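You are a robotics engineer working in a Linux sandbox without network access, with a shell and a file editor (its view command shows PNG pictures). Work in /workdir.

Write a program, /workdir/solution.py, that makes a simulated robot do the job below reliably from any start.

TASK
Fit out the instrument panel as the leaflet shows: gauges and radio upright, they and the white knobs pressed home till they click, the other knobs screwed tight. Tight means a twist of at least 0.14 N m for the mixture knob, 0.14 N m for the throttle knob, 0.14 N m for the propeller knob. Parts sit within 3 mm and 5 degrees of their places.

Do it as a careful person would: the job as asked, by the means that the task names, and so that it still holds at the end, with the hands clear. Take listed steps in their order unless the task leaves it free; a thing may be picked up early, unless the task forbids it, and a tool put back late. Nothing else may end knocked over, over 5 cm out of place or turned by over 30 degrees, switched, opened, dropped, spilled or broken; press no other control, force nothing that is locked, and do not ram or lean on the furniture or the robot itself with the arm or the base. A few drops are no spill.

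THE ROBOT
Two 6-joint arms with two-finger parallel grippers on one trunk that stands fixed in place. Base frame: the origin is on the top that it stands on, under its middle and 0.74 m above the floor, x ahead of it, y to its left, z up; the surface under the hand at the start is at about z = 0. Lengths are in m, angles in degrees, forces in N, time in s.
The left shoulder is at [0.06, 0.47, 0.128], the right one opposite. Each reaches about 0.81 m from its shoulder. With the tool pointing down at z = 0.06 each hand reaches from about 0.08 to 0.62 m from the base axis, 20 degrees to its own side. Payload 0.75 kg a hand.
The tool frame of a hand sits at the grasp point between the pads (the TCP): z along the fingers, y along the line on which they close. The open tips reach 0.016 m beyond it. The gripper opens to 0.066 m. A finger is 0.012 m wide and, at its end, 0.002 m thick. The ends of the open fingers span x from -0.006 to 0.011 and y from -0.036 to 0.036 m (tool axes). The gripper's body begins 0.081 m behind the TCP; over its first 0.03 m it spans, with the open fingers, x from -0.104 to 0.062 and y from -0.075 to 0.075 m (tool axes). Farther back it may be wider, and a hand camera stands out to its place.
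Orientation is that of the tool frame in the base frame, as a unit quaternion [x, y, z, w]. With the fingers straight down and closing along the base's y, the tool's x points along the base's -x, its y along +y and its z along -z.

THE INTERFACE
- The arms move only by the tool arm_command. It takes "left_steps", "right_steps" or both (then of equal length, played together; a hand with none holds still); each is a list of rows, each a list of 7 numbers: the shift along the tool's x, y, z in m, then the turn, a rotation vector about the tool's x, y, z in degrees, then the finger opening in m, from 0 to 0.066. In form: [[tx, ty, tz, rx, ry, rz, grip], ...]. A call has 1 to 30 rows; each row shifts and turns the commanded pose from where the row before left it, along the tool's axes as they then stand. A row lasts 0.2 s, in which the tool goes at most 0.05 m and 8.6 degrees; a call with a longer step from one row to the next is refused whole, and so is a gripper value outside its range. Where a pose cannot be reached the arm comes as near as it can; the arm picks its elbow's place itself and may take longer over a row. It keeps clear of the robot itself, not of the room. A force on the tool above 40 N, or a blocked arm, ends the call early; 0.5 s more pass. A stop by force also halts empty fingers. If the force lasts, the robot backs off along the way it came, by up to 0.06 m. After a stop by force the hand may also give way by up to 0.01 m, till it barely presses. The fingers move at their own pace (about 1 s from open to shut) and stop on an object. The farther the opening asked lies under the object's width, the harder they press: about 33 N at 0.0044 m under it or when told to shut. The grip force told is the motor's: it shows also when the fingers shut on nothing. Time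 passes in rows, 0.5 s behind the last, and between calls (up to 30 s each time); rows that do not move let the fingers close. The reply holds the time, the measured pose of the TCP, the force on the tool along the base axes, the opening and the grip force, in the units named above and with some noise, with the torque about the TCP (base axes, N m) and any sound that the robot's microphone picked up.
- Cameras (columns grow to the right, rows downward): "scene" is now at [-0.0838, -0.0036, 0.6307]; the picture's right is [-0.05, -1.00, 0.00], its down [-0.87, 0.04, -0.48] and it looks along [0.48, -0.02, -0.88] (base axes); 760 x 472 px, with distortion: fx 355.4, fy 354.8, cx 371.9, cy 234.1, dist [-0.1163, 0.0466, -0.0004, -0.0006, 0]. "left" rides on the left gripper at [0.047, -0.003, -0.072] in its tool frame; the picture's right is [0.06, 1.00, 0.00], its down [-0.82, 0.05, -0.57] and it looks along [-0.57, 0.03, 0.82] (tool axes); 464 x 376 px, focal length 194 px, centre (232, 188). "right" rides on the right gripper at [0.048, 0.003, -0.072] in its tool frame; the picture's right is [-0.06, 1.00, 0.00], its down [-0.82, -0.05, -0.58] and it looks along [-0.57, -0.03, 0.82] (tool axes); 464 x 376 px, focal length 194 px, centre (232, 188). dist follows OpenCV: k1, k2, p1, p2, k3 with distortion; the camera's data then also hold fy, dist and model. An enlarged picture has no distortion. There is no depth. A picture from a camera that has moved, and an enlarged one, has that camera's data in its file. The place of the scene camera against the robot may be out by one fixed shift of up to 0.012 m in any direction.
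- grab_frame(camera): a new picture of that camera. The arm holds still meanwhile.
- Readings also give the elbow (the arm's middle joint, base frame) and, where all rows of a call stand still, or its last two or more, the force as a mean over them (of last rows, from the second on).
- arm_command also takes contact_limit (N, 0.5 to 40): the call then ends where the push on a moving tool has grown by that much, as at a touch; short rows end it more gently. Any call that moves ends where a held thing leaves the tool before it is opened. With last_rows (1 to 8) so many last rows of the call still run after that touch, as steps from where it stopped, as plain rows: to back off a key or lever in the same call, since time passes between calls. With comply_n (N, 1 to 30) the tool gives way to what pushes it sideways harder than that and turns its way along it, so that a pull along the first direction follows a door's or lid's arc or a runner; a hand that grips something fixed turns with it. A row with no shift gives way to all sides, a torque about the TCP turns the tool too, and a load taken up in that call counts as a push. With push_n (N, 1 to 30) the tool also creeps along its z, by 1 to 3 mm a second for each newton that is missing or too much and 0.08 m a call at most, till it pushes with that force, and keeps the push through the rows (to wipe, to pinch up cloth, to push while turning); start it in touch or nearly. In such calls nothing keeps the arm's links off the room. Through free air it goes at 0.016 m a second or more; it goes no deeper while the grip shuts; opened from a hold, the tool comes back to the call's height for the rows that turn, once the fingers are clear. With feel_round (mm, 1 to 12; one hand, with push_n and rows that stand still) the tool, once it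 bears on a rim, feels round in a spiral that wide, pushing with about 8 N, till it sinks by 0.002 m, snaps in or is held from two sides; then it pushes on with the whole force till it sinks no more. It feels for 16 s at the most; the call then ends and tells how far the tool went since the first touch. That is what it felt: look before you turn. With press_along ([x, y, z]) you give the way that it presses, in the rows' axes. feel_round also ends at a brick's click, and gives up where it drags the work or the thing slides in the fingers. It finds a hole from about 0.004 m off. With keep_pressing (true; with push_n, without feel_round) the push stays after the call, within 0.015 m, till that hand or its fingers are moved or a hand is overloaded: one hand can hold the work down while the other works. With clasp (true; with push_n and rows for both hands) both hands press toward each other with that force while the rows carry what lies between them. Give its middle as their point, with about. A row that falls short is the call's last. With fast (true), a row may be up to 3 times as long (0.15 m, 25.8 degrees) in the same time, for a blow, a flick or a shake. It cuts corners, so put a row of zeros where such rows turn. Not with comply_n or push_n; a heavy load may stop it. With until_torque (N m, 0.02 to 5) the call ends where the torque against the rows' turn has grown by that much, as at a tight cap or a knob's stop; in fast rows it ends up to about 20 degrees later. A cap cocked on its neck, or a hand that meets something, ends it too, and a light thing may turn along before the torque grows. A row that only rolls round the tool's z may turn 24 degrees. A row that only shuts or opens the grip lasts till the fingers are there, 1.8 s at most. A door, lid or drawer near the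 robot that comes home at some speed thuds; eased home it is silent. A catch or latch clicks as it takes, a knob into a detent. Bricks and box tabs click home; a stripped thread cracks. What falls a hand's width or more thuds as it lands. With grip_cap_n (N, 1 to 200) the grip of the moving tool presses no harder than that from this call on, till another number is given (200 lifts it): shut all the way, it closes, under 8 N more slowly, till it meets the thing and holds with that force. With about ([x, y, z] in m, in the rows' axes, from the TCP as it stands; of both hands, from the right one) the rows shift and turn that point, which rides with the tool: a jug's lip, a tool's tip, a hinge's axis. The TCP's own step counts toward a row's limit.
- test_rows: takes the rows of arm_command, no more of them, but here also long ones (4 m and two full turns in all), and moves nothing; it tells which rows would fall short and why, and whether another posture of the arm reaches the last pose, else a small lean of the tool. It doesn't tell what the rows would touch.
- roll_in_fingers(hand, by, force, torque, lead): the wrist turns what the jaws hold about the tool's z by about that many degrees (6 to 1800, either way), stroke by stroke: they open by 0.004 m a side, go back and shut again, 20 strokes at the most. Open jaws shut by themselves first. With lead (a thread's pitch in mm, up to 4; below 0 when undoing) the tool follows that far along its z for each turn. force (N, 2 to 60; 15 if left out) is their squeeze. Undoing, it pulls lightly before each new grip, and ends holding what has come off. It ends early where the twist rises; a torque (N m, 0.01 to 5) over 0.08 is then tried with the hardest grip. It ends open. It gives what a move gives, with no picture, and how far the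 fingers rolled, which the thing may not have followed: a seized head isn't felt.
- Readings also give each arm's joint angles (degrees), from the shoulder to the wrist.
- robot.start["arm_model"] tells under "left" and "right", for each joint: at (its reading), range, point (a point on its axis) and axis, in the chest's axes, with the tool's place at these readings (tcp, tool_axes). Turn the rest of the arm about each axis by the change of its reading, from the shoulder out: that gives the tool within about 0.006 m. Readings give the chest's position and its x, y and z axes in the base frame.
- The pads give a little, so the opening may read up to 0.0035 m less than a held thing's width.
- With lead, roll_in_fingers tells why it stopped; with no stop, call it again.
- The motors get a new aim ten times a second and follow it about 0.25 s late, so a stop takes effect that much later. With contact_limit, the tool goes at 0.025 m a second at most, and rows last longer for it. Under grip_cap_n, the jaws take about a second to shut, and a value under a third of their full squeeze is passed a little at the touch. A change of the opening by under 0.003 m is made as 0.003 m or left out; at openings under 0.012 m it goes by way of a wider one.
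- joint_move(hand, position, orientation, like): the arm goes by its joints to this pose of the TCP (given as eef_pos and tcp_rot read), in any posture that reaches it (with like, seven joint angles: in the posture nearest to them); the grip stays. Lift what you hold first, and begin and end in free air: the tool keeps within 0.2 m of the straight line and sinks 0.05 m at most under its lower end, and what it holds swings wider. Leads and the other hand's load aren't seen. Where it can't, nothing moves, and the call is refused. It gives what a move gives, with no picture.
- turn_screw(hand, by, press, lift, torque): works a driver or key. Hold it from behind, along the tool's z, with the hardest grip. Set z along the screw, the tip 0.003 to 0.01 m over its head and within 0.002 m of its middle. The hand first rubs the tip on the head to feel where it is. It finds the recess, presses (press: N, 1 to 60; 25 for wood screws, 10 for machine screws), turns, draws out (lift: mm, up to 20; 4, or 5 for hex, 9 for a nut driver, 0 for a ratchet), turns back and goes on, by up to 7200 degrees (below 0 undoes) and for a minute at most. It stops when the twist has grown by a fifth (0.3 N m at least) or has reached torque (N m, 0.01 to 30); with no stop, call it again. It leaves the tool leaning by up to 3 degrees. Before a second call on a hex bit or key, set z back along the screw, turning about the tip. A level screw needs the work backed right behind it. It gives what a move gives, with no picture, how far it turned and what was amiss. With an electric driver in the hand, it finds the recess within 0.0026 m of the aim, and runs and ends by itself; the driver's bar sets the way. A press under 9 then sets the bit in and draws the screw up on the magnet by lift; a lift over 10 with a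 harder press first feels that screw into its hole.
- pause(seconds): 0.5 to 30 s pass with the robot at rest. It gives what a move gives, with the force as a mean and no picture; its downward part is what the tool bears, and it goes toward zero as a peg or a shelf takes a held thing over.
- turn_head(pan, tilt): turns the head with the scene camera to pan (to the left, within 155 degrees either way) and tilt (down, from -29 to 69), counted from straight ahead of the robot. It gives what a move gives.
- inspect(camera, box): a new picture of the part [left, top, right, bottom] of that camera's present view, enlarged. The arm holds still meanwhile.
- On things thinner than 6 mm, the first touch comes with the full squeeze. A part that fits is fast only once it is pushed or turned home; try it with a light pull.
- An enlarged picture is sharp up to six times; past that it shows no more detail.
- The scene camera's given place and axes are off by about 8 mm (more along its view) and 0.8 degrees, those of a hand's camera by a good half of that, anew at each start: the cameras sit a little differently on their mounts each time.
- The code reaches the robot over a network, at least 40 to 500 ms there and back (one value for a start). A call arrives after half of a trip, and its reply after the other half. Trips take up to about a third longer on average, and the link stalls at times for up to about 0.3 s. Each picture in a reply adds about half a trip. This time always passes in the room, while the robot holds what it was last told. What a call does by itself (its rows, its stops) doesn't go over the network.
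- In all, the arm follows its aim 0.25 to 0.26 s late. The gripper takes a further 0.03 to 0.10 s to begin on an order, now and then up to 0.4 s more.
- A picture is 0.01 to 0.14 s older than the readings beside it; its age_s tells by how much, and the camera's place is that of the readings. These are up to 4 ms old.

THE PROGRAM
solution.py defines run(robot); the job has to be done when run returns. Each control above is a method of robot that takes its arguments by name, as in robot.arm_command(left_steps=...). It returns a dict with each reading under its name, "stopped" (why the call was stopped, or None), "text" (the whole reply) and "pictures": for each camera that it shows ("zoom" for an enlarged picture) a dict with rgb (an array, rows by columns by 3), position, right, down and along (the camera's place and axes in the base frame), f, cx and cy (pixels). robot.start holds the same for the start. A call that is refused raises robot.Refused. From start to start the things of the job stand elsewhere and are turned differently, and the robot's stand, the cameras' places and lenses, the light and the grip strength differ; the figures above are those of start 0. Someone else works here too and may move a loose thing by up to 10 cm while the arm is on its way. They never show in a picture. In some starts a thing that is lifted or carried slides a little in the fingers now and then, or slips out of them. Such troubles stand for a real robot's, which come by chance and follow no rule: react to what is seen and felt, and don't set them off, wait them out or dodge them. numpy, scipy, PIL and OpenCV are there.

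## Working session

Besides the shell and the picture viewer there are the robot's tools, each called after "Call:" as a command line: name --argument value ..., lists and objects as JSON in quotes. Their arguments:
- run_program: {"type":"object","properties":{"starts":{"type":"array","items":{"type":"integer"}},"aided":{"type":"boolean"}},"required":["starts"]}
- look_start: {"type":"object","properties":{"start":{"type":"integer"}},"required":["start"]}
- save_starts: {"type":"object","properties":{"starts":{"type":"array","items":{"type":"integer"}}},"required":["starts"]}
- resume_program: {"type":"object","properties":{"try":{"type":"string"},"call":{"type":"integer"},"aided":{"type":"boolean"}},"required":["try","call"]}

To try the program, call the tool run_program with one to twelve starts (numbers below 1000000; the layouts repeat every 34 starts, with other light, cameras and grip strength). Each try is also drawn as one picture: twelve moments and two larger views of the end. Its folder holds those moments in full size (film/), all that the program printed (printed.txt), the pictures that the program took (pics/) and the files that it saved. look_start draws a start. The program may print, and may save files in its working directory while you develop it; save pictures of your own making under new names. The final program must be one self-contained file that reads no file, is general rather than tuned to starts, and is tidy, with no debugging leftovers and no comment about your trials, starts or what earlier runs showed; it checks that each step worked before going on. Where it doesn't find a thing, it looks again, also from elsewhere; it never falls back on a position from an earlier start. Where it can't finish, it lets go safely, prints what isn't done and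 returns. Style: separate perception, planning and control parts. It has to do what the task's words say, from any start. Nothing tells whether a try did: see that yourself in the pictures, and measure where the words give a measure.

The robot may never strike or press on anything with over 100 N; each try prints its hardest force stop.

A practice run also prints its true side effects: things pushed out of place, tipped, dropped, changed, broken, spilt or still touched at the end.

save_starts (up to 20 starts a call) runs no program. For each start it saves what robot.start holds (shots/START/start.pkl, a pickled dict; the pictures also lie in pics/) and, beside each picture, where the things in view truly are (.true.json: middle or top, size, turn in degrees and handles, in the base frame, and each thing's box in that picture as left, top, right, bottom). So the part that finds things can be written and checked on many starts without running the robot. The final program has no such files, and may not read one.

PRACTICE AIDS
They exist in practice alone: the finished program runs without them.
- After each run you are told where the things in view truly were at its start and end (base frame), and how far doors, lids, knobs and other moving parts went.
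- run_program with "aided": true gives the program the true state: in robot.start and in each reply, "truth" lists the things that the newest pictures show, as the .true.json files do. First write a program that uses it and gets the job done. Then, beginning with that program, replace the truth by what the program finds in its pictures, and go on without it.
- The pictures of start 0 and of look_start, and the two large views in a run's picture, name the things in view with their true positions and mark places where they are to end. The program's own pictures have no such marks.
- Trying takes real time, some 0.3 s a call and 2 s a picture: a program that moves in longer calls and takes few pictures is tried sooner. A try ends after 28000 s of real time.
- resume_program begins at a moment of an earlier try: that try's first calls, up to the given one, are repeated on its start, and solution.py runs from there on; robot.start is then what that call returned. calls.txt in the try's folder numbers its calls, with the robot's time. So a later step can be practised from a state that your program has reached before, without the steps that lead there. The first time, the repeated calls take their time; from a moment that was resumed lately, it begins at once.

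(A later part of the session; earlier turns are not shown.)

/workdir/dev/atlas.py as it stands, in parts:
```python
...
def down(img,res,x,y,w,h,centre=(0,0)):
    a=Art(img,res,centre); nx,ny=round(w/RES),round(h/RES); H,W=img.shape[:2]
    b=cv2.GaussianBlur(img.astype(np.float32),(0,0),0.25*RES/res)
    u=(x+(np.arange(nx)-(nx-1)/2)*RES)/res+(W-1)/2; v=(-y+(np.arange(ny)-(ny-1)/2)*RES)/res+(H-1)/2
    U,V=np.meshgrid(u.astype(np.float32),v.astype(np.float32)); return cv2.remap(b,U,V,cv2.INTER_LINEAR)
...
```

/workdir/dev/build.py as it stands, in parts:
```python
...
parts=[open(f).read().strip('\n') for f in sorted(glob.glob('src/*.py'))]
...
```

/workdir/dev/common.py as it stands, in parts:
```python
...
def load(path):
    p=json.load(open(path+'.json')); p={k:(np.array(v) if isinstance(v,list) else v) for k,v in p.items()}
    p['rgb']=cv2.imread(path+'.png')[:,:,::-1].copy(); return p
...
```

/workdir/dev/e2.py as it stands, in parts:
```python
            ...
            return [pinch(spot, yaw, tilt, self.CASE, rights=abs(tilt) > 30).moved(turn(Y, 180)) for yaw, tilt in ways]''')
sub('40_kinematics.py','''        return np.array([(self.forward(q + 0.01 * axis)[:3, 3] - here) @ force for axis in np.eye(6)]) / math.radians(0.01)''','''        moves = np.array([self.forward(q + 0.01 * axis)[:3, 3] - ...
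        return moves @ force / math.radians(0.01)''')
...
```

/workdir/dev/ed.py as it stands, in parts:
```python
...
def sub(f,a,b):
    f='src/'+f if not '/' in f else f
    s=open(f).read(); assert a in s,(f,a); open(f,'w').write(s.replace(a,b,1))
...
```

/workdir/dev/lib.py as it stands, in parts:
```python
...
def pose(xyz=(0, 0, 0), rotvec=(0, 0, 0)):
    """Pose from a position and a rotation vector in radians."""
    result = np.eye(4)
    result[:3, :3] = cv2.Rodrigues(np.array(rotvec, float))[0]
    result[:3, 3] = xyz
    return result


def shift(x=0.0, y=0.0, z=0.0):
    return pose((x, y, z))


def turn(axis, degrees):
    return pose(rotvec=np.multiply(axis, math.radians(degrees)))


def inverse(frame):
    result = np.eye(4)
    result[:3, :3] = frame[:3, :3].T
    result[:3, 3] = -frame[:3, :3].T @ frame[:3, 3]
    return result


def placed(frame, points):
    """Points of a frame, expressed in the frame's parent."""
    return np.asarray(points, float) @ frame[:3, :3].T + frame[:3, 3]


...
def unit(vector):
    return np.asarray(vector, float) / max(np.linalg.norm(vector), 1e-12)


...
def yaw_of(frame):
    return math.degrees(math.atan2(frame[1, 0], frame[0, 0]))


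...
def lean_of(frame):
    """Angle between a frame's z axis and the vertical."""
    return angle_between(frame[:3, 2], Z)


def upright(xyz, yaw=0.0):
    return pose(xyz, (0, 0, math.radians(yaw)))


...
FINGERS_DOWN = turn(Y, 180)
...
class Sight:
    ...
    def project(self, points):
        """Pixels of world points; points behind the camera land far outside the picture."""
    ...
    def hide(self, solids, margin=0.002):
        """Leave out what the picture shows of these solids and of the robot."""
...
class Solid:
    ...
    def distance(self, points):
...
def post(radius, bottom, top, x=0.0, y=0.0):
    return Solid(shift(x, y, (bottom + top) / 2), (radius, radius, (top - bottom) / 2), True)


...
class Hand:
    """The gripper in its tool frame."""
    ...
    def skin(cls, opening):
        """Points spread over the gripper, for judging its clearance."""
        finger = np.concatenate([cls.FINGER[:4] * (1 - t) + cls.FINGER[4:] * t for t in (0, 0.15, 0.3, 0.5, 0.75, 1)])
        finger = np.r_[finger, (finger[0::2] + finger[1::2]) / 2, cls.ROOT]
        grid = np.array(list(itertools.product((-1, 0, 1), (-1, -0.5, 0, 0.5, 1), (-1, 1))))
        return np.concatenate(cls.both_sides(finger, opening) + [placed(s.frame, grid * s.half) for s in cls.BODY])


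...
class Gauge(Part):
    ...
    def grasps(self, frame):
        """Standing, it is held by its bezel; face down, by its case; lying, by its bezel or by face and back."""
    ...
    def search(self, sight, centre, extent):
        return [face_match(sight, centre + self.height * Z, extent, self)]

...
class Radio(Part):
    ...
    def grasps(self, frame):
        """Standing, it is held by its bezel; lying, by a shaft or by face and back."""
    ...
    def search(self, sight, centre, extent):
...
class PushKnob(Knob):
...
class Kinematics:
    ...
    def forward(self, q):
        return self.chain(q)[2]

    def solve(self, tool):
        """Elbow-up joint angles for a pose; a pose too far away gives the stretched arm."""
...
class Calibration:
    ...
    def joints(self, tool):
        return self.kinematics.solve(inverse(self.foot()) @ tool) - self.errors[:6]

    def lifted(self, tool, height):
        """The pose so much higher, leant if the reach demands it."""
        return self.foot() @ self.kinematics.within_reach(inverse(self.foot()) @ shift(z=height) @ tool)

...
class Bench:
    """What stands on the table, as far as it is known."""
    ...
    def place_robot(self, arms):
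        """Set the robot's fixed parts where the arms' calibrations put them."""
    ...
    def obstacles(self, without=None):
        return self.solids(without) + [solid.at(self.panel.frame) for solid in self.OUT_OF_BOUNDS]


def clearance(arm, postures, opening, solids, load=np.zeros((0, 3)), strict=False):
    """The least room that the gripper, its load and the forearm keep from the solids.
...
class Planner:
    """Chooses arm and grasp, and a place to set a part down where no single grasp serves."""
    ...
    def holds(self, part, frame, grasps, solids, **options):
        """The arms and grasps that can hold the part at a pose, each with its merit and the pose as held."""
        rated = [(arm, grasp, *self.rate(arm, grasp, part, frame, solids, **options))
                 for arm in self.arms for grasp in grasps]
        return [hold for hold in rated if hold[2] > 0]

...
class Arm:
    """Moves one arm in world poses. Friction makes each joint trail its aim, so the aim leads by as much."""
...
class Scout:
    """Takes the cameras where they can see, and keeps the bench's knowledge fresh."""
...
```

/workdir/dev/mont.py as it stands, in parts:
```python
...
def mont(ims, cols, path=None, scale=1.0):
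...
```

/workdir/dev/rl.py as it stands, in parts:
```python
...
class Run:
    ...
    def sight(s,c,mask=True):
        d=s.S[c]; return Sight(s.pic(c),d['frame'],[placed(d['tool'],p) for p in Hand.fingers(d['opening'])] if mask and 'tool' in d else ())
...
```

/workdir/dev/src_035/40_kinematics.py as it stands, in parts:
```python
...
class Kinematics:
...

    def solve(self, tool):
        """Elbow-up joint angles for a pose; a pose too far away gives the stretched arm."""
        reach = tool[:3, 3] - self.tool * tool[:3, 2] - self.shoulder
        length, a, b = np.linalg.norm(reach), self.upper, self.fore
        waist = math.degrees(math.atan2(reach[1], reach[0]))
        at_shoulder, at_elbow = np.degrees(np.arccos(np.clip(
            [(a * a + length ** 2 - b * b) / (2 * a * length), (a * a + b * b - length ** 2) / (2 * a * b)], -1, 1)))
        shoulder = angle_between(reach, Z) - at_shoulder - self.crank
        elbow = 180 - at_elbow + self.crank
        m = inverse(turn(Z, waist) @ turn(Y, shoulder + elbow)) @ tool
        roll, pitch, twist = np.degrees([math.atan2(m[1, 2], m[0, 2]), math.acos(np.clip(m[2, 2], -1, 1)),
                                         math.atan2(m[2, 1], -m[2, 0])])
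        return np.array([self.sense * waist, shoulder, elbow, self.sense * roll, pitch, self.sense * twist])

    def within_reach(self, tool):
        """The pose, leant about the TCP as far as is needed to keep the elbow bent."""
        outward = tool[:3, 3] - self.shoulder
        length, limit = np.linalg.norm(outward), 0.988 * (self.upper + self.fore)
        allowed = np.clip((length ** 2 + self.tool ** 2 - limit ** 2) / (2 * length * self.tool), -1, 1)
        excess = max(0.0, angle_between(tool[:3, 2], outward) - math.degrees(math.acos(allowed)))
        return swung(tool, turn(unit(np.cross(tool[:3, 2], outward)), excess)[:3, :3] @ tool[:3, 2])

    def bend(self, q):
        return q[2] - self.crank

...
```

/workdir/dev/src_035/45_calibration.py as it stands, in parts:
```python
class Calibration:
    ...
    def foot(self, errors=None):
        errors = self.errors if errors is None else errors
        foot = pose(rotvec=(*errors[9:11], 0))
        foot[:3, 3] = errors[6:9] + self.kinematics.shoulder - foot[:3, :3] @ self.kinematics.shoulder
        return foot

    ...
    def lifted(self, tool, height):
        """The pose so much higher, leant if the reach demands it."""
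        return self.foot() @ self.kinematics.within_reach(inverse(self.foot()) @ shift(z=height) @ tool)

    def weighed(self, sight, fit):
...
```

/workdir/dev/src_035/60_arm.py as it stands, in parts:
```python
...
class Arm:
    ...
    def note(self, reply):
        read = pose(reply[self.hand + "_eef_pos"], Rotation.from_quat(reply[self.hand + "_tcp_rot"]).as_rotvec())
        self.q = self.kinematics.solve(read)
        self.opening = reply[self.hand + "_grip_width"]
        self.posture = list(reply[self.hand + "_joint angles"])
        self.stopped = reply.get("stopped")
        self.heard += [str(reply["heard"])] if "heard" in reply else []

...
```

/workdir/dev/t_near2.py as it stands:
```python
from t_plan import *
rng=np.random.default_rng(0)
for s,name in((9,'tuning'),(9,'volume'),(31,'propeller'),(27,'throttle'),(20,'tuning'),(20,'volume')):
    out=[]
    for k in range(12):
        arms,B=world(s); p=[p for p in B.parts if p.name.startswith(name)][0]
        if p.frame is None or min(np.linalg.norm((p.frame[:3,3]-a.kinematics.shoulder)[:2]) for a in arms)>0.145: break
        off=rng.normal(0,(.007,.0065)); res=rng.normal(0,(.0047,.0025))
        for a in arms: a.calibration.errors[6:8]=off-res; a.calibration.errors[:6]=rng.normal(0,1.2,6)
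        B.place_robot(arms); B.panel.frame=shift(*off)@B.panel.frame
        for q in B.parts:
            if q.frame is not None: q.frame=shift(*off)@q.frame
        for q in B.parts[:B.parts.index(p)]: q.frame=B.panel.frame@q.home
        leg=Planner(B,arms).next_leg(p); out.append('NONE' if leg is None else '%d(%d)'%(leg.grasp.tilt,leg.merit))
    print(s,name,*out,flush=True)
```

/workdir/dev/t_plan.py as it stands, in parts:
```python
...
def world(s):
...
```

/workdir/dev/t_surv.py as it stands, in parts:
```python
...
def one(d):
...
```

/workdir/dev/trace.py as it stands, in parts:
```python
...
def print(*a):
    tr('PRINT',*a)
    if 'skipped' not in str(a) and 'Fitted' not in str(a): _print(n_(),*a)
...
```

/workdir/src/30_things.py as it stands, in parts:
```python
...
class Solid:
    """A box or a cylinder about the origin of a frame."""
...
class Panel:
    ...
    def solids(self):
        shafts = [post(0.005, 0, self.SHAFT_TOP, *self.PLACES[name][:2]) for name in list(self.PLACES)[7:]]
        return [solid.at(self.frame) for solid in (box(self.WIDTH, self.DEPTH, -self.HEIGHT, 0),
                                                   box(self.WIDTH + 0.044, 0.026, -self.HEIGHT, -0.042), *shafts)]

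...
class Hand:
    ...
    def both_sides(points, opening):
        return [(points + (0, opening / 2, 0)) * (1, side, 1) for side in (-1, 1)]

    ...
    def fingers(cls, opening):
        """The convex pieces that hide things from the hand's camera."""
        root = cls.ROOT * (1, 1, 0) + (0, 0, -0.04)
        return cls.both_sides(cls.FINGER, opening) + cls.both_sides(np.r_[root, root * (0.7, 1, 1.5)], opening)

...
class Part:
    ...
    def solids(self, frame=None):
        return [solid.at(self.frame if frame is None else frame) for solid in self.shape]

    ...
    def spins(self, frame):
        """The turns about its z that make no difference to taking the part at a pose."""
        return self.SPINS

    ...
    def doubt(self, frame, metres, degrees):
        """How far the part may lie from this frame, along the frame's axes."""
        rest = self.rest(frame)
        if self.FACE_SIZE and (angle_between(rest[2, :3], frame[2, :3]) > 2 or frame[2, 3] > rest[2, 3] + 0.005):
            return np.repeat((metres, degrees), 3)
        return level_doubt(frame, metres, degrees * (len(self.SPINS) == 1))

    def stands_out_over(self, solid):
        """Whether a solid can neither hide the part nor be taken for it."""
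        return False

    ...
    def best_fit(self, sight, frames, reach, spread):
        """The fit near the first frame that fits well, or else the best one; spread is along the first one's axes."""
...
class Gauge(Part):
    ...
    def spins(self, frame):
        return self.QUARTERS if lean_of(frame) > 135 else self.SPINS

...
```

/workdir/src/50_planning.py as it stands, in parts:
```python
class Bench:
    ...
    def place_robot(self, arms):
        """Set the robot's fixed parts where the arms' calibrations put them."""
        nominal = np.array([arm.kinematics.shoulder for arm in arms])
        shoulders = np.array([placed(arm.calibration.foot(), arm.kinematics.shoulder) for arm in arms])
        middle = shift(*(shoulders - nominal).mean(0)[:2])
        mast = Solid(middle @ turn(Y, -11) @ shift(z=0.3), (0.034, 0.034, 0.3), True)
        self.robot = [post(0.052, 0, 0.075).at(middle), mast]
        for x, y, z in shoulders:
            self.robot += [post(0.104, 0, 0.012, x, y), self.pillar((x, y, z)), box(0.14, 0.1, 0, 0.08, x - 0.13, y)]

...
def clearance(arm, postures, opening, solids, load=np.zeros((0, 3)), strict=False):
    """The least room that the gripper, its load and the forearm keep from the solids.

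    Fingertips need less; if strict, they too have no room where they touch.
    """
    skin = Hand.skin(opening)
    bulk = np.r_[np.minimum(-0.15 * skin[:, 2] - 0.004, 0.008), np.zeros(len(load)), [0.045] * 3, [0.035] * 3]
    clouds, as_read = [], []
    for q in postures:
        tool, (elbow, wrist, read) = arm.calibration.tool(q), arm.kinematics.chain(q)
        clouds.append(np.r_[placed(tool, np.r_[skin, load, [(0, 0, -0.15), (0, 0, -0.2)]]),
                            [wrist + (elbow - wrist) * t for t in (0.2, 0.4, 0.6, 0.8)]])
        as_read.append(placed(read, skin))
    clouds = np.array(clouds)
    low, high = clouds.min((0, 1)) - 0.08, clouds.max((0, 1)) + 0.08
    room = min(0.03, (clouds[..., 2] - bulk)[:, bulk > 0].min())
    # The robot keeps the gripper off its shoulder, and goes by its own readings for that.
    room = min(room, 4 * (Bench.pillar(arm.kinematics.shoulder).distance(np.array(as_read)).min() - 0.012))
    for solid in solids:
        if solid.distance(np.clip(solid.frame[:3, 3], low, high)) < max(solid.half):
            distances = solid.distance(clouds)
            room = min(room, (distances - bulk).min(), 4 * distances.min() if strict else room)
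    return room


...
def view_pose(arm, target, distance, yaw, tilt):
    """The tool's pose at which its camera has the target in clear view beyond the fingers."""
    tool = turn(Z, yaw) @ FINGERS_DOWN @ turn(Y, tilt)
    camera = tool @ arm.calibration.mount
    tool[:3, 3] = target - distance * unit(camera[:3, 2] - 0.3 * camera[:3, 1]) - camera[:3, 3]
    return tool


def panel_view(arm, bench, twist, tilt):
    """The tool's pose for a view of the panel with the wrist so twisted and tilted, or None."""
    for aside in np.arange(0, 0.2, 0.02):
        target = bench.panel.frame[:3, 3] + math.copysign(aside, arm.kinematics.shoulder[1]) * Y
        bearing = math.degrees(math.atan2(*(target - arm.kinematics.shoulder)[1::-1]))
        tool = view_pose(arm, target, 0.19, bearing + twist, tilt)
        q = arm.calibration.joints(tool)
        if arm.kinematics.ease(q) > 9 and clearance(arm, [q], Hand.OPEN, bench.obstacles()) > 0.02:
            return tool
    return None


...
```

Call:
run_program --starts '[0]' --aided true

```text
start 0: the program ran to its end; ended at 49 s after 96 calls; force stops 0; side effects: none; picture: runs/039_start0/film.png
truly, at the start (base frame, m): airspeed gauge middle [0.383, 0.33, 0.017], turned 105.0 degrees; horizon gauge middle [0.166, 0.201, 0.023], turned 134.0 degrees; altitude gauge middle [0.496, 0.338, 0.02], turned -138.0 degrees; turn gauge middle [0.454, -0.014, 0.018], turned 75.0 degrees; heading gauge middle [0.114, 0.301, 0.021], turned 45.0 degrees; climb gauge middle [0.399, 0.232, 0.015], turned 34.0 degrees; radio module middle [0.331, -0.331, 0.016], turned 145.0 degrees; radio knob middle [0.108, -0.123, 0.007], turned -165.0 degrees; radio knob middle [0.439, -0.18, 0.007], turned -163.0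 degrees; mixture knob middle [0.083, 0.027, 0.01], turned 112.0 degrees; throttle knob middle [0.272, -0.465, 0.01], turned 157.0 degrees; propeller knob middle [0.183, -0.279, 0.01], turned -37.0 degrees; leaflet middle [0.625, -0.008, 0.133], turned -83.0 degrees
truly, at the end (base frame, m): airspeed gauge middle [0.383, 0.33, 0.017], turned 105.0 degrees; horizon gauge middle [0.166, 0.201, 0.023], turned 134.0 degrees; altitude gauge middle [0.496, 0.338, 0.02], turned -138.0 degrees; turn gauge middle [0.454, -0.014, 0.018], turned 75.0 degrees; heading gauge middle [0.114, 0.301, 0.021], turned 45.0 degrees; climb gauge middle [0.399, 0.232, 0.015], turned 34.0 degrees; radio module middle [0.331, -0.331, 0.016], turned 145.0 degrees; radio knob middle [0.108, -0.123, 0.007], turned -165.0 degrees; radio knob middle [0.439, -0.18, 0.007], turned -163.0 degrees; mixture knob middle [0.083, 0.027, 0.01], turned 112.0 degrees; throttle knob middle [0.272, -0.465, 0.01], turned 157.0 degrees; propeller knob middle [0.183, -0.279, 0.01], turned -37.0 degrees; leaflet middle [0.625, -0.008, 0.133], turned -83.0 degrees
right hand would fall short: row 24, 25, 26, 27, 28, 29, 30 (row 24: the arm would meet the robot's body; short by 0.004 m and 0.0 degrees; no clear posture reaches the last pose from here)
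100 0 0 0.128body 0.124body 0.116body 0.128body
100 0 12 0.112body 0.112body 0.112body 0.112body
100 0 24 0.104body 0.112body 0.112body 0.104body
100 0 35 None 0.112body 0.112body None
100 0 42 None 0.112body 0.112body None
100 0 50 None 0.112body 0.112body None
100 20 24 0.116body 0.124body 0.124body 0.116body
100 20 35 0.112body 0.124body 0.124body 0.112body
100 20 42 0.108body 0.124body 0.124body 0.108body
100 -30 35 0.104body 0.12body 0.12body 0.104body
100 180 0 no hover [ 100.  -26.  127.    0.   79. -180.]
100 180 -12 no hover [ 100.  -17.  120.    0.   88. -180.]
100 180 -24 no hover [ 100.   -8.  114.    0.   98. -180.]
100 180 -35 no hover [ 100.   -0.  110.    0.  106. -180.]
100 180 -42 no hover [ 100.    5.  107.    0.  110. -180.]
100 90 0 0.168body 0.168body 0.152body 0.168body
100 60 0 0.172body 0.172body 0.152body 0.172body
100 60 24 0.156body 0.152body 0.148body 0.156body
20 0 0 0.132body 0.12body 0.116body 0.132body
20 0 24 0.108body 0.116body 0.116body 0.108body
20 0 35 None 0.112body 0.116body None
20 180 0 no hover [  20.  -26.  127.    0.   79. -180.]
20 180 -24 no hover [  20.   -8.  114.    0.   98. -180.]
20 180 -35 no hover [  20.   -0.  110.    0.  106. -180.]
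-40 0 0 0.128body 0.124body 0.116body 0.128body
-40 0 24 0.108body 0.116body 0.116body 0.108body
-40 0 35 None 0.116body 0.116body None
-40 180 0 no hover [ -40.  -26.  127.    0.   79. -180.]
-40 180 -24 no hover [ -40.   -8.  114.    0.   98. -180.]
-40 180 -35 no hover [ -40.   -0.  110.    0.  106. -180.]
```

```bash
cd /workdir/dev; cat > t_self.py <<'E'
from rl import *
import re
D=pickle.load(open(glob.glob('/workdir/runs/039_start0/self.pkl')[0],'rb')); S=[]
for d in D:
    m=re.search(r'row (\d+): the arm would meet the robot.s body; short by ([\d.]+) m',d['text'])
    if d['g']>0.05: continue
    if m:
        k=int(m[1]); u=unit((d['P'][1]-d['P'][2])[:3,3]); S.append((d,pose(u*float(m[2]))@d['P'][k]))
    else: S.append((d,None))
for op in (0.034,0.066):
  for R_,z0,z1 in ((0.086,0,0.16),(0.086,0.04,0.16)):
    sk=Hand.skin(op); P=post(R_,z0,z1,0.06,-0.47)
    v=np.array([P.distance(placed(T,sk)).min() for d,T in S if T is not None]); print(op,R_,z0,z1,'mean %.1f sd %.1f min %.1f max %.1f'%tuple(1000*np.array([v.mean(),v.std(),v.min(),v.max()])))
sk=Hand.skin(0.066); P=post(0.086,0,0.16,0.06,-0.47)
for d,T in S:
    if d['bearing']==100:
        T_=T if T is not None else d['P'][-1]
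        dd=P.distance(placed(T_,sk)); i=dd.argmin(); print(d['yaw'],d['tilt'],d['z'],'free' if T is None else '','%.1f'%(1000*dd[i]),sk[i].round(3),'z %.3f'%placed(T_,sk[i])[2],'tcp r %.4f z %.3f'%(np.hypot(*(T_[:2,3]-(0.06,-0.47))),T_[2,3]))
class Rb: pass
St=pickle.load(open('/workdir/runs/038_start145/states.pkl','rb')); St=pickle.loads(St[416]); r=Rb(); r.start=St['start']
a=Arm(r,'right'); vars(a.calibration).update(St['cal'][1])
for yaw in (90,105):
    T=a.kinematics.forward(a.calibration.joints(upright((0.039,-0.366,0.0142),yaw)@PushKnob('a',0).grasps(None)[5].frame)); tip=placed(T,(0.003,0,0.016)); print(yaw,tip,np.hypot(*(tip[:2]-(0.06,-0.47))),lean_of(T@FINGERS_DOWN))
E
python3 t_self.py
```

```text
0.034 0.086 0 0.16 mean 10.7 sd 16.5 min -18.9 max 33.8
0.034 0.086 0.04 0.16 mean 11.1 sd 16.7 min -18.9 max 34.5
0.066 0.086 0 0.16 mean 10.1 sd 16.2 min -18.9 max 31.9
0.066 0.086 0.04 0.16 mean 10.6 sd 16.5 min -18.9 max 32.6
0 0 0.005  -14.0 [ 0.063  0.    -0.095] z 0.116 tcp r 0.1350 z 0.021
0 0 0.03  -18.0 [ 0.063  0.    -0.095] z 0.141 tcp r 0.1310 z 0.046
0 0 0.065  -17.0 [ 0.063 -0.013 -0.062] z 0.143 tcp r 0.1220 z 0.081
0 12 0.005  -10.5 [ 0.063  0.    -0.062] z 0.094 tcp r 0.1242 z 0.020
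0 12 0.03  -12.5 [ 0.063  0.    -0.062] z 0.119 tcp r 0.1222 z 0.045
0 12 0.065  -6.2 [ 0.063 -0.013 -0.062] z 0.154 tcp r 0.1222 z 0.080
0 24 0.005  -0.1 [ 0.063  0.    -0.062] z 0.101 tcp r 0.1182 z 0.018
0 24 0.03  7.9 [ 0.063  0.    -0.062] z 0.126 tcp r 0.1262 z 0.043
0 24 0.065  7.9 [ 0.063  0.    -0.062] z 0.161 tcp r 0.1262 z 0.078
0 35 0.005 free 13.6 [ 0.063  0.    -0.062] z 0.103 tcp r 0.1156 z 0.016
0 35 0.03  26.6 [ 0.063  0.    -0.062] z 0.128 tcp r 0.1286 z 0.041
0 35 0.065  25.8 [ 0.063  0.    -0.062] z 0.163 tcp r 0.1276 z 0.076
0 42 0.005 free 19.5 [0.008 0.033 0.016] z 0.008 tcp r 0.1169 z 0.015
0 42 0.03  31.9 [0.008 0.033 0.016] z 0.033 tcp r 0.1299 z 0.040
0 42 0.065  31.0 [0.008 0.033 0.016] z 0.068 tcp r 0.1289 z 0.075
0 50 0.005 free 20.0 [0.008 0.033 0.016] z 0.009 tcp r 0.1182 z 0.013
0 50 0.03  31.5 [0.008 0.033 0.016] z 0.034 tcp r 0.1302 z 0.038
0 50 0.065  31.5 [0.008 0.033 0.016] z 0.069 tcp r 0.1302 z 0.073
20 24 0.005  7.9 [ 0.063  0.013 -0.062] z 0.101 tcp r 0.1287 z 0.018
20 24 0.03  15.9 [ 0.063  0.013 -0.062] z 0.126 tcp r 0.1367 z 0.043
20 24 0.065  15.9 [ 0.063  0.013 -0.062] z 0.161 tcp r 0.1367 z 0.078
20 35 0.005  19.0 [0.008 0.035 0.016] z 0.008 tcp r 0.1270 z 0.016
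20 35 0.03  31.4 [0.008 0.035 0.016] z 0.033 tcp r 0.1400 z 0.041
20 35 0.065  31.4 [0.008 0.035 0.016] z 0.068 tcp r 0.1400 z 0.076
20 42 0.005  15.5 [0.008 0.035 0.016] z 0.008 tcp r 0.1242 z 0.015
20 42 0.03  30.9 [0.008 0.035 0.016] z 0.033 tcp r 0.1402 z 0.040
20 42 0.065  29.9 [0.008 0.035 0.016] z 0.068 tcp r 0.1392 z 0.075
-30 35 0.005  5.4 [ 0.008 -0.035  0.016] z 0.008 tcp r 0.1182 z 0.016
-30 35 0.03  19.8 [ 0.008 -0.035  0.016] z 0.033 tcp r 0.1332 z 0.041
-30 35 0.065  20.8 [ 0.008 -0.035  0.016] z 0.068 tcp r 0.1342 z 0.076
90 0 0.005  14.1 [-0.002  0.075 -0.13 ] z 0.151 tcp r 0.1750 z 0.021
90 0 0.03  11.1 [-0.002  0.075 -0.081] z 0.127 tcp r 0.1720 z 0.046
90 0 0.065  2.0 [-0.002  0.075 -0.081] z 0.162 tcp r 0.1580 z 0.081
60 0 0.005  11.2 [ 0.036  0.075 -0.13 ] z 0.151 tcp r 0.1795 z 0.021
60 0 0.03  8.2 [ 0.036  0.075 -0.081] z 0.127 tcp r 0.1765 z 0.046
60 0 0.065  0.7 [ 0.028  0.069 -0.036] z 0.117 tcp r 0.1595 z 0.081
60 24 0.005  18.7 [ 0.028  0.069 -0.036] z 0.063 tcp r 0.1648 z 0.018
60 24 0.03  16.8 [ 0.028  0.069 -0.036] z 0.088 tcp r 0.1628 z 0.043
60 24 0.065  11.1 [ 0.028  0.069 -0.036] z 0.123 tcp r 0.1568 z 0.078
90 [ 0.0241 -0.3504  0.0047] 0.12485864798068481 32.55338009533632
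105 [ 0.0239 -0.3514  0.0045] 0.12402181334289755 32.33386798533197
```

```bash
cd /workdir/dev; grep -n -A4 "def spins" ../src/30_things.py | cut -c1-150; grep -n "spins(" ../src/*.py | cut -c1-140; cat > t_surv2.py <<'E'
from rl import *
class Rb: pass
ims=[]
for name,pn in (('031_start61','mixture'),('034_start110','mixture'),('031_start64','tuning')):
    R=Run(name); S=pickle.load(open(R.dir+'/states.pkl','rb')); S=pickle.loads(S[min(S)]); r=Rb(); r.start=S['start']
    arms=[Arm(r,h) for h in('left','right')]
    for a,C in zip(arms,S['cal']):
        vars(a.calibration).update(C); a.q=a.kinematics.solve(shift(0.27,math.copysign(0.5,a.kinematics.shoulder[1]),0.3)@FINGERS_DOWN)
    B=Bench(arms); B.panel.frame=S['panel']; B.leaflet=[Solid(**s) for s in S['leaflet']]
    calls=[c for c in sorted(R.S) if 'tool' not in R.S[c]]; first=min(c for c in R.S if 'tool' in R.S[c]); calls=[c for c in calls if c<first][-6:]
    f=[old for p,(old,_) in zip(B.parts,S['parts']) if p.name.startswith(pn)][0]; print(name,f[:3,3])
    c=min(zip(calls,Scout.PATCHES),key=lambda x:np.linalg.norm(x[1][0]-f[:3,3]))[0]; s=R.sight(c); s.hide(B.solids()+[x for a in arms for x in a.solids()])
    im=s.rgb[...,::-1].astype(np.uint8); im[...,1]=np.where(s.clear<0.5,np.minimum(255,im[...,1].astype(int)+60),im[...,1]); u,v=s.project(f[:3,3]).astype(int)
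    ims.append(cv2.resize(cv2.getRectSubPix(im,(160,160),(float(u),float(v))),(400,400)))
mont(ims,3,'/workdir/tmp/m.png',1)
E
python3 t_surv2.py
```

```text
210:    def spins(self, frame):
211-        """The turns about its z that make no difference to taking the part at a pose."""
212-        return self.SPINS
213-
214-    def features_in(self, sight, frame):
--
285:    def spins(self, frame):
286-        return self.QUARTERS if lean_of(frame) > 135 else self.SPINS
287-
288-    def features_in(self, sight, frame):
289-        facing = angle_between(sight.frame[:3, 3] - frame[:3, 3], frame[:3, 2])
../src/30_things.py:210:    def spins(self, frame):
../src/30_things.py:285:    def spins(self, frame):
../src/50_planning.py:190:            for spin in part.spins(frame):
031_start61 [ 0.2012 -0.5235  0.0201]
034_start110 [ 0.0367 -0.149   0.0203]
031_start64 [ 0.4689 -0.1133  0.0144]
```

View /workdir/tmp/m.png

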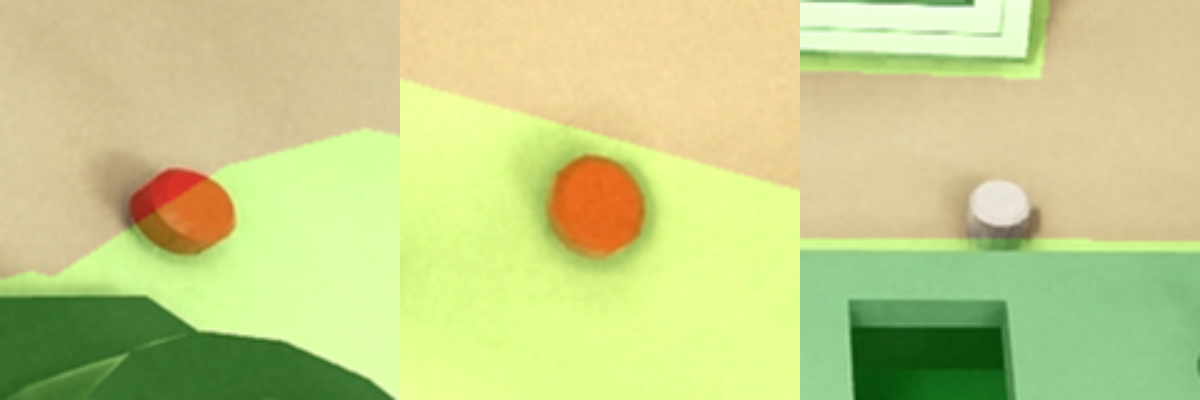

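```bash
cd /workdir/dev; cat > e6.py <<'E'
from ed import *
sub('50_planning.py','shift(z=0.3), (0.034, 0.034, 0.3), True)','shift(z=0.22), (0.034, 0.034, 0.22), True)')
sub('50_planning.py','''        as_read.append(placed(read, skin))
''','''        as_read.append(placed(read, open_skin))
''')
sub('50_planning.py','''    skin = Hand.skin(opening)
''','''    skin, open_skin = Hand.skin(opening), Hand.skin(Hand.OPEN)
''')
sub('50_planning.py','''    # The robot keeps the gripper off its shoulder, and goes by its own readings for that.
''','''    # The robot keeps the gripper off its shoulder; it goes by its own readings, and reckons with open fingers.
''')
sub('50_planning.py','.min() - 0.012))','.min() - 0.018))')
sub('50_planning.py','''            for spin in part.spins(frame):''','''            for spin in part.spins(frame, arm.kinematics.bearing(frame[:3, 3])):''')
sub('50_planning.py','''        bearing = math.degrees(math.atan2(*(target - arm.kinematics.shoulder)[1::-1]))
        tool = view_pose(arm, target, 0.19, bearing + twist, tilt)
''','''        tool = view_pose(arm, target, 0.19, arm.kinematics.bearing(target) + twist, tilt)
''')
sub('30_things.py','''    def spins(self, frame):
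        """The turns about its z that make no difference to taking the part at a pose."""''','''    def spins(self, frame, bearing):
        """The turns about its z that make no difference to taking the part at a pose, from an arm's bearing."""''')
sub('30_things.py','''    def spins(self, frame):
        return self.QUARTERS''','''    def spins(self, frame, bearing):
        return self.QUARTERS''')
sub('30_things.py','''    def stands_out_over(self, solid):
        return self.colour''','''    def spins(self, frame, bearing):
        return np.add(self.SPINS, bearing - yaw_of(frame))

    def stands_out_over(self, solid):
        return self.colour''')
sub('40_kinematics.py','''        waist = math.degrees(math.atan2(reach[1], reach[0]))
''','''        waist = self.bearing(self.shoulder + reach)
''')
sub('40_kinematics.py','''    def solve(self, tool):''','''    def bearing(self, point):
        return math.degrees(math.atan2(*(point - self.shoulder)[1::-1]))

    def solve(self, tool):''')
sub('40_kinematics.py','''    def bend(self, q):''','''    def off_shoulder(self, tool):
        """The pose, moved outward till the fingertips keep their distance from the shoulder, which is less low down."""
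        tips = placed(tool, Hand.both_sides(Hand.FINGER[:4], Hand.OPEN)).reshape(-1, 3)
        least = np.interp(tips[:, 2].min(), (0.008, 0.024), (0.1, 0.132))
        lack = max(0.0, least - np.linalg.norm((tips - self.shoulder)[:, :2], axis=1).min())
        return pose(lack * unit((tool[:3, 3] - self.shoulder) * (1, 1, 0))) @ tool

    def bend(self, q):''')
sub('45_calibration.py','''        """The pose so much higher, leant if the reach demands it."""
        return self.foot() @ self.kinematics.within_reach(inverse(self.foot()) @ shift(z=height) @ tool)
''','''        """The pose so much higher, leant or moved outward if the arm's reach demands it."""
        higher = inverse(self.foot()) @ shift(z=height) @ tool
        return self.foot() @ self.kinematics.within_reach(self.kinematics.off_shoulder(higher))
''')
sub('60_arm.py','''        self.stopped = reply.get("stopped")
''','''        self.stopped = reply.get("stopped") or ("too near itself" if "meet the robot's body" in reply["text"] else None)
''')
E
python3 e6.py; python3 build.py dev; python3 - <<'E'
import pickle; s=pickle.load(open('/workdir/shots/0/start.pkl','rb')); print('text' in s, "robot's body" in s.get('text',''))
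E
timeout 280 python3 t_near2.py
cat > t_surv3.py <<'E'
from rl import *
class Rb: pass
R=Run('031_start64'); S=pickle.load(open(R.dir+'/states.pkl','rb')); S=pickle.loads(S[min(S)]); r=Rb(); r.start=S['start']
arms=[Arm(r,h) for h in('left','right')]
B=Bench(arms); B.panel.frame=S['panel']; B.leaflet=[Solid(**s) for s in S['leaflet']]
s=R.sight(14); p=B.parts[8]; s.hide(B.solids())
for score,f in p.search(s,*Scout.PATCHES[4]):
    fit=p.best_fit(s,[f],0.006,p.doubt(f,0.005,6)); print(round(score,2),f[:3,3],fit.agreeing,fit.share)
E
python3 t_surv3.py
```

```text
True False
9 tuning
9 volume NONE 35(24) 35(26) 35(22) 35(21) 35(25) NONE 35(18) 35(25) 35(26) 35(25) 35(26)
31 propeller 35(26) 35(26) 42(16) 24(28) 35(26) NONE 35(26) 35(26) 35(26) 24(28) 35(26) 35(26)
27 throttle 24(27) 24(28) 24(27) 24(28) 35(26) 35(26) 24(28) 24(28) 35(26) 24(28) 35(26) 24(28)
20 tuning
20 volume 35(22) 24(28) 24(24) 24(27) 24(24) 35(23) 24(27) 24(24) 24(24) 24(23) 24(24) 24(28)
0.63 [ 0.468  -0.112   0.0144] 5.1 0.8360655737704916
0.28 [0.384  0.232  0.0144] 5.499999999999997 0.714285714285714
```

```bash
cd /workdir/dev; python3 - <<'E'
import t_surv
for n in ('031_start64','034_start110','031_start61'): print(n,t_surv.one('/workdir/runs/'+n))
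E
cat > t_near3.py <<'E'
from t_plan import *
rng=np.random.default_rng(0)
for s,name in((9,'volume'),(31,'propeller')):
    for k in range(12):
        arms,B=world(s); p=[p for p in B.parts if p.name.startswith(name)][0]
        off=rng.normal(0,(.007,.0065)); res=rng.normal(0,(.0047,.0025))
        for a in arms: a.calibration.errors[6:8]=off-res; a.calibration.errors[:6]=rng.normal(0,1.2,6)
        B.place_robot(arms); B.panel.frame=shift(*off)@B.panel.frame
        for q in B.parts:
            if q.frame is not None: q.frame=shift(*off)@q.frame
        for q in B.parts[:B.parts.index(p)]: q.frame=B.panel.frame@q.home
        pl=Planner(B,arms); solids=B.obstacles(p)
        if pl.holds(p,p.frame,p.grasps(p.frame),solids,least_room=-0.008): continue
        a=arms[1]; print(s,'res',(res*1000).round(),a.calibration.errors[:6].round(1))
        for g in p.grasps(None)[5:]:
            tool=p.frame@turn(Z,a.kinematics.bearing(p.frame[:3,3])-yaw_of(p.frame))@g.frame; Q=[a.calibration.joints(t) for t in (tool,a.calibration.lifted(tool,0.06))]
            T=a.kinematics.forward(Q[0]); tip=placed(T,(0.003,0,0.016))
            print('   ',g.tilt,'r %.4f z %.4f'%(np.linalg.norm((tip-a.kinematics.shoulder)[:2]),tip[2]),[round(1000*clearance(a,[q],g.opening,S,strict=True),1) for q in Q for S in (solids,[])])
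E
python3 t_near3.py
```

```text
031_start64 
034_start110 
031_start61 031_start61 mixture knob:ok->none
9 res [3. 0.] [-0.7  0.  -2.8 -0.3 -1.5 -0.9]
    35 r 0.0910 z 0.0088 [np.float64(-44.0), np.float64(-44.0), np.float64(27.1), np.float64(27.1)]
    42 r 0.0922 z 0.0115 [np.float64(-37.8), np.float64(-37.8), 30.0, 30.0]
9 res [-6. -4.] [-0.9  0.7 -2.7  0.5 -0.7  0.1]
    35 r 0.0937 z 0.0080 [np.float64(-40.9), np.float64(-40.9), 30.0, 30.0]
    42 r 0.0946 z 0.0105 [np.float64(-34.3), np.float64(-34.3), 30.0, 30.0]
31 res [-5. -0.] [-0.3 -0.6 -3.5  0.1 -1.3 -1.2]
    35 r 0.0937 z 0.0120 [np.float64(-42.8), np.float64(-42.8), np.float64(6.9), np.float64(6.9)]
    42 r 0.0950 z 0.0150 [np.float64(-36.1), np.float64(-36.1), np.float64(10.4), np.float64(10.4)]
```

```bash
cd /workdir/dev; (OMP_NUM_THREADS=1 OPENBLAS_NUM_THREADS=1 nohup python3 t_plan.py $(seq 0 33) > ../tmp/plan.txt 2>&1 &)
```

```text
(no output)
```

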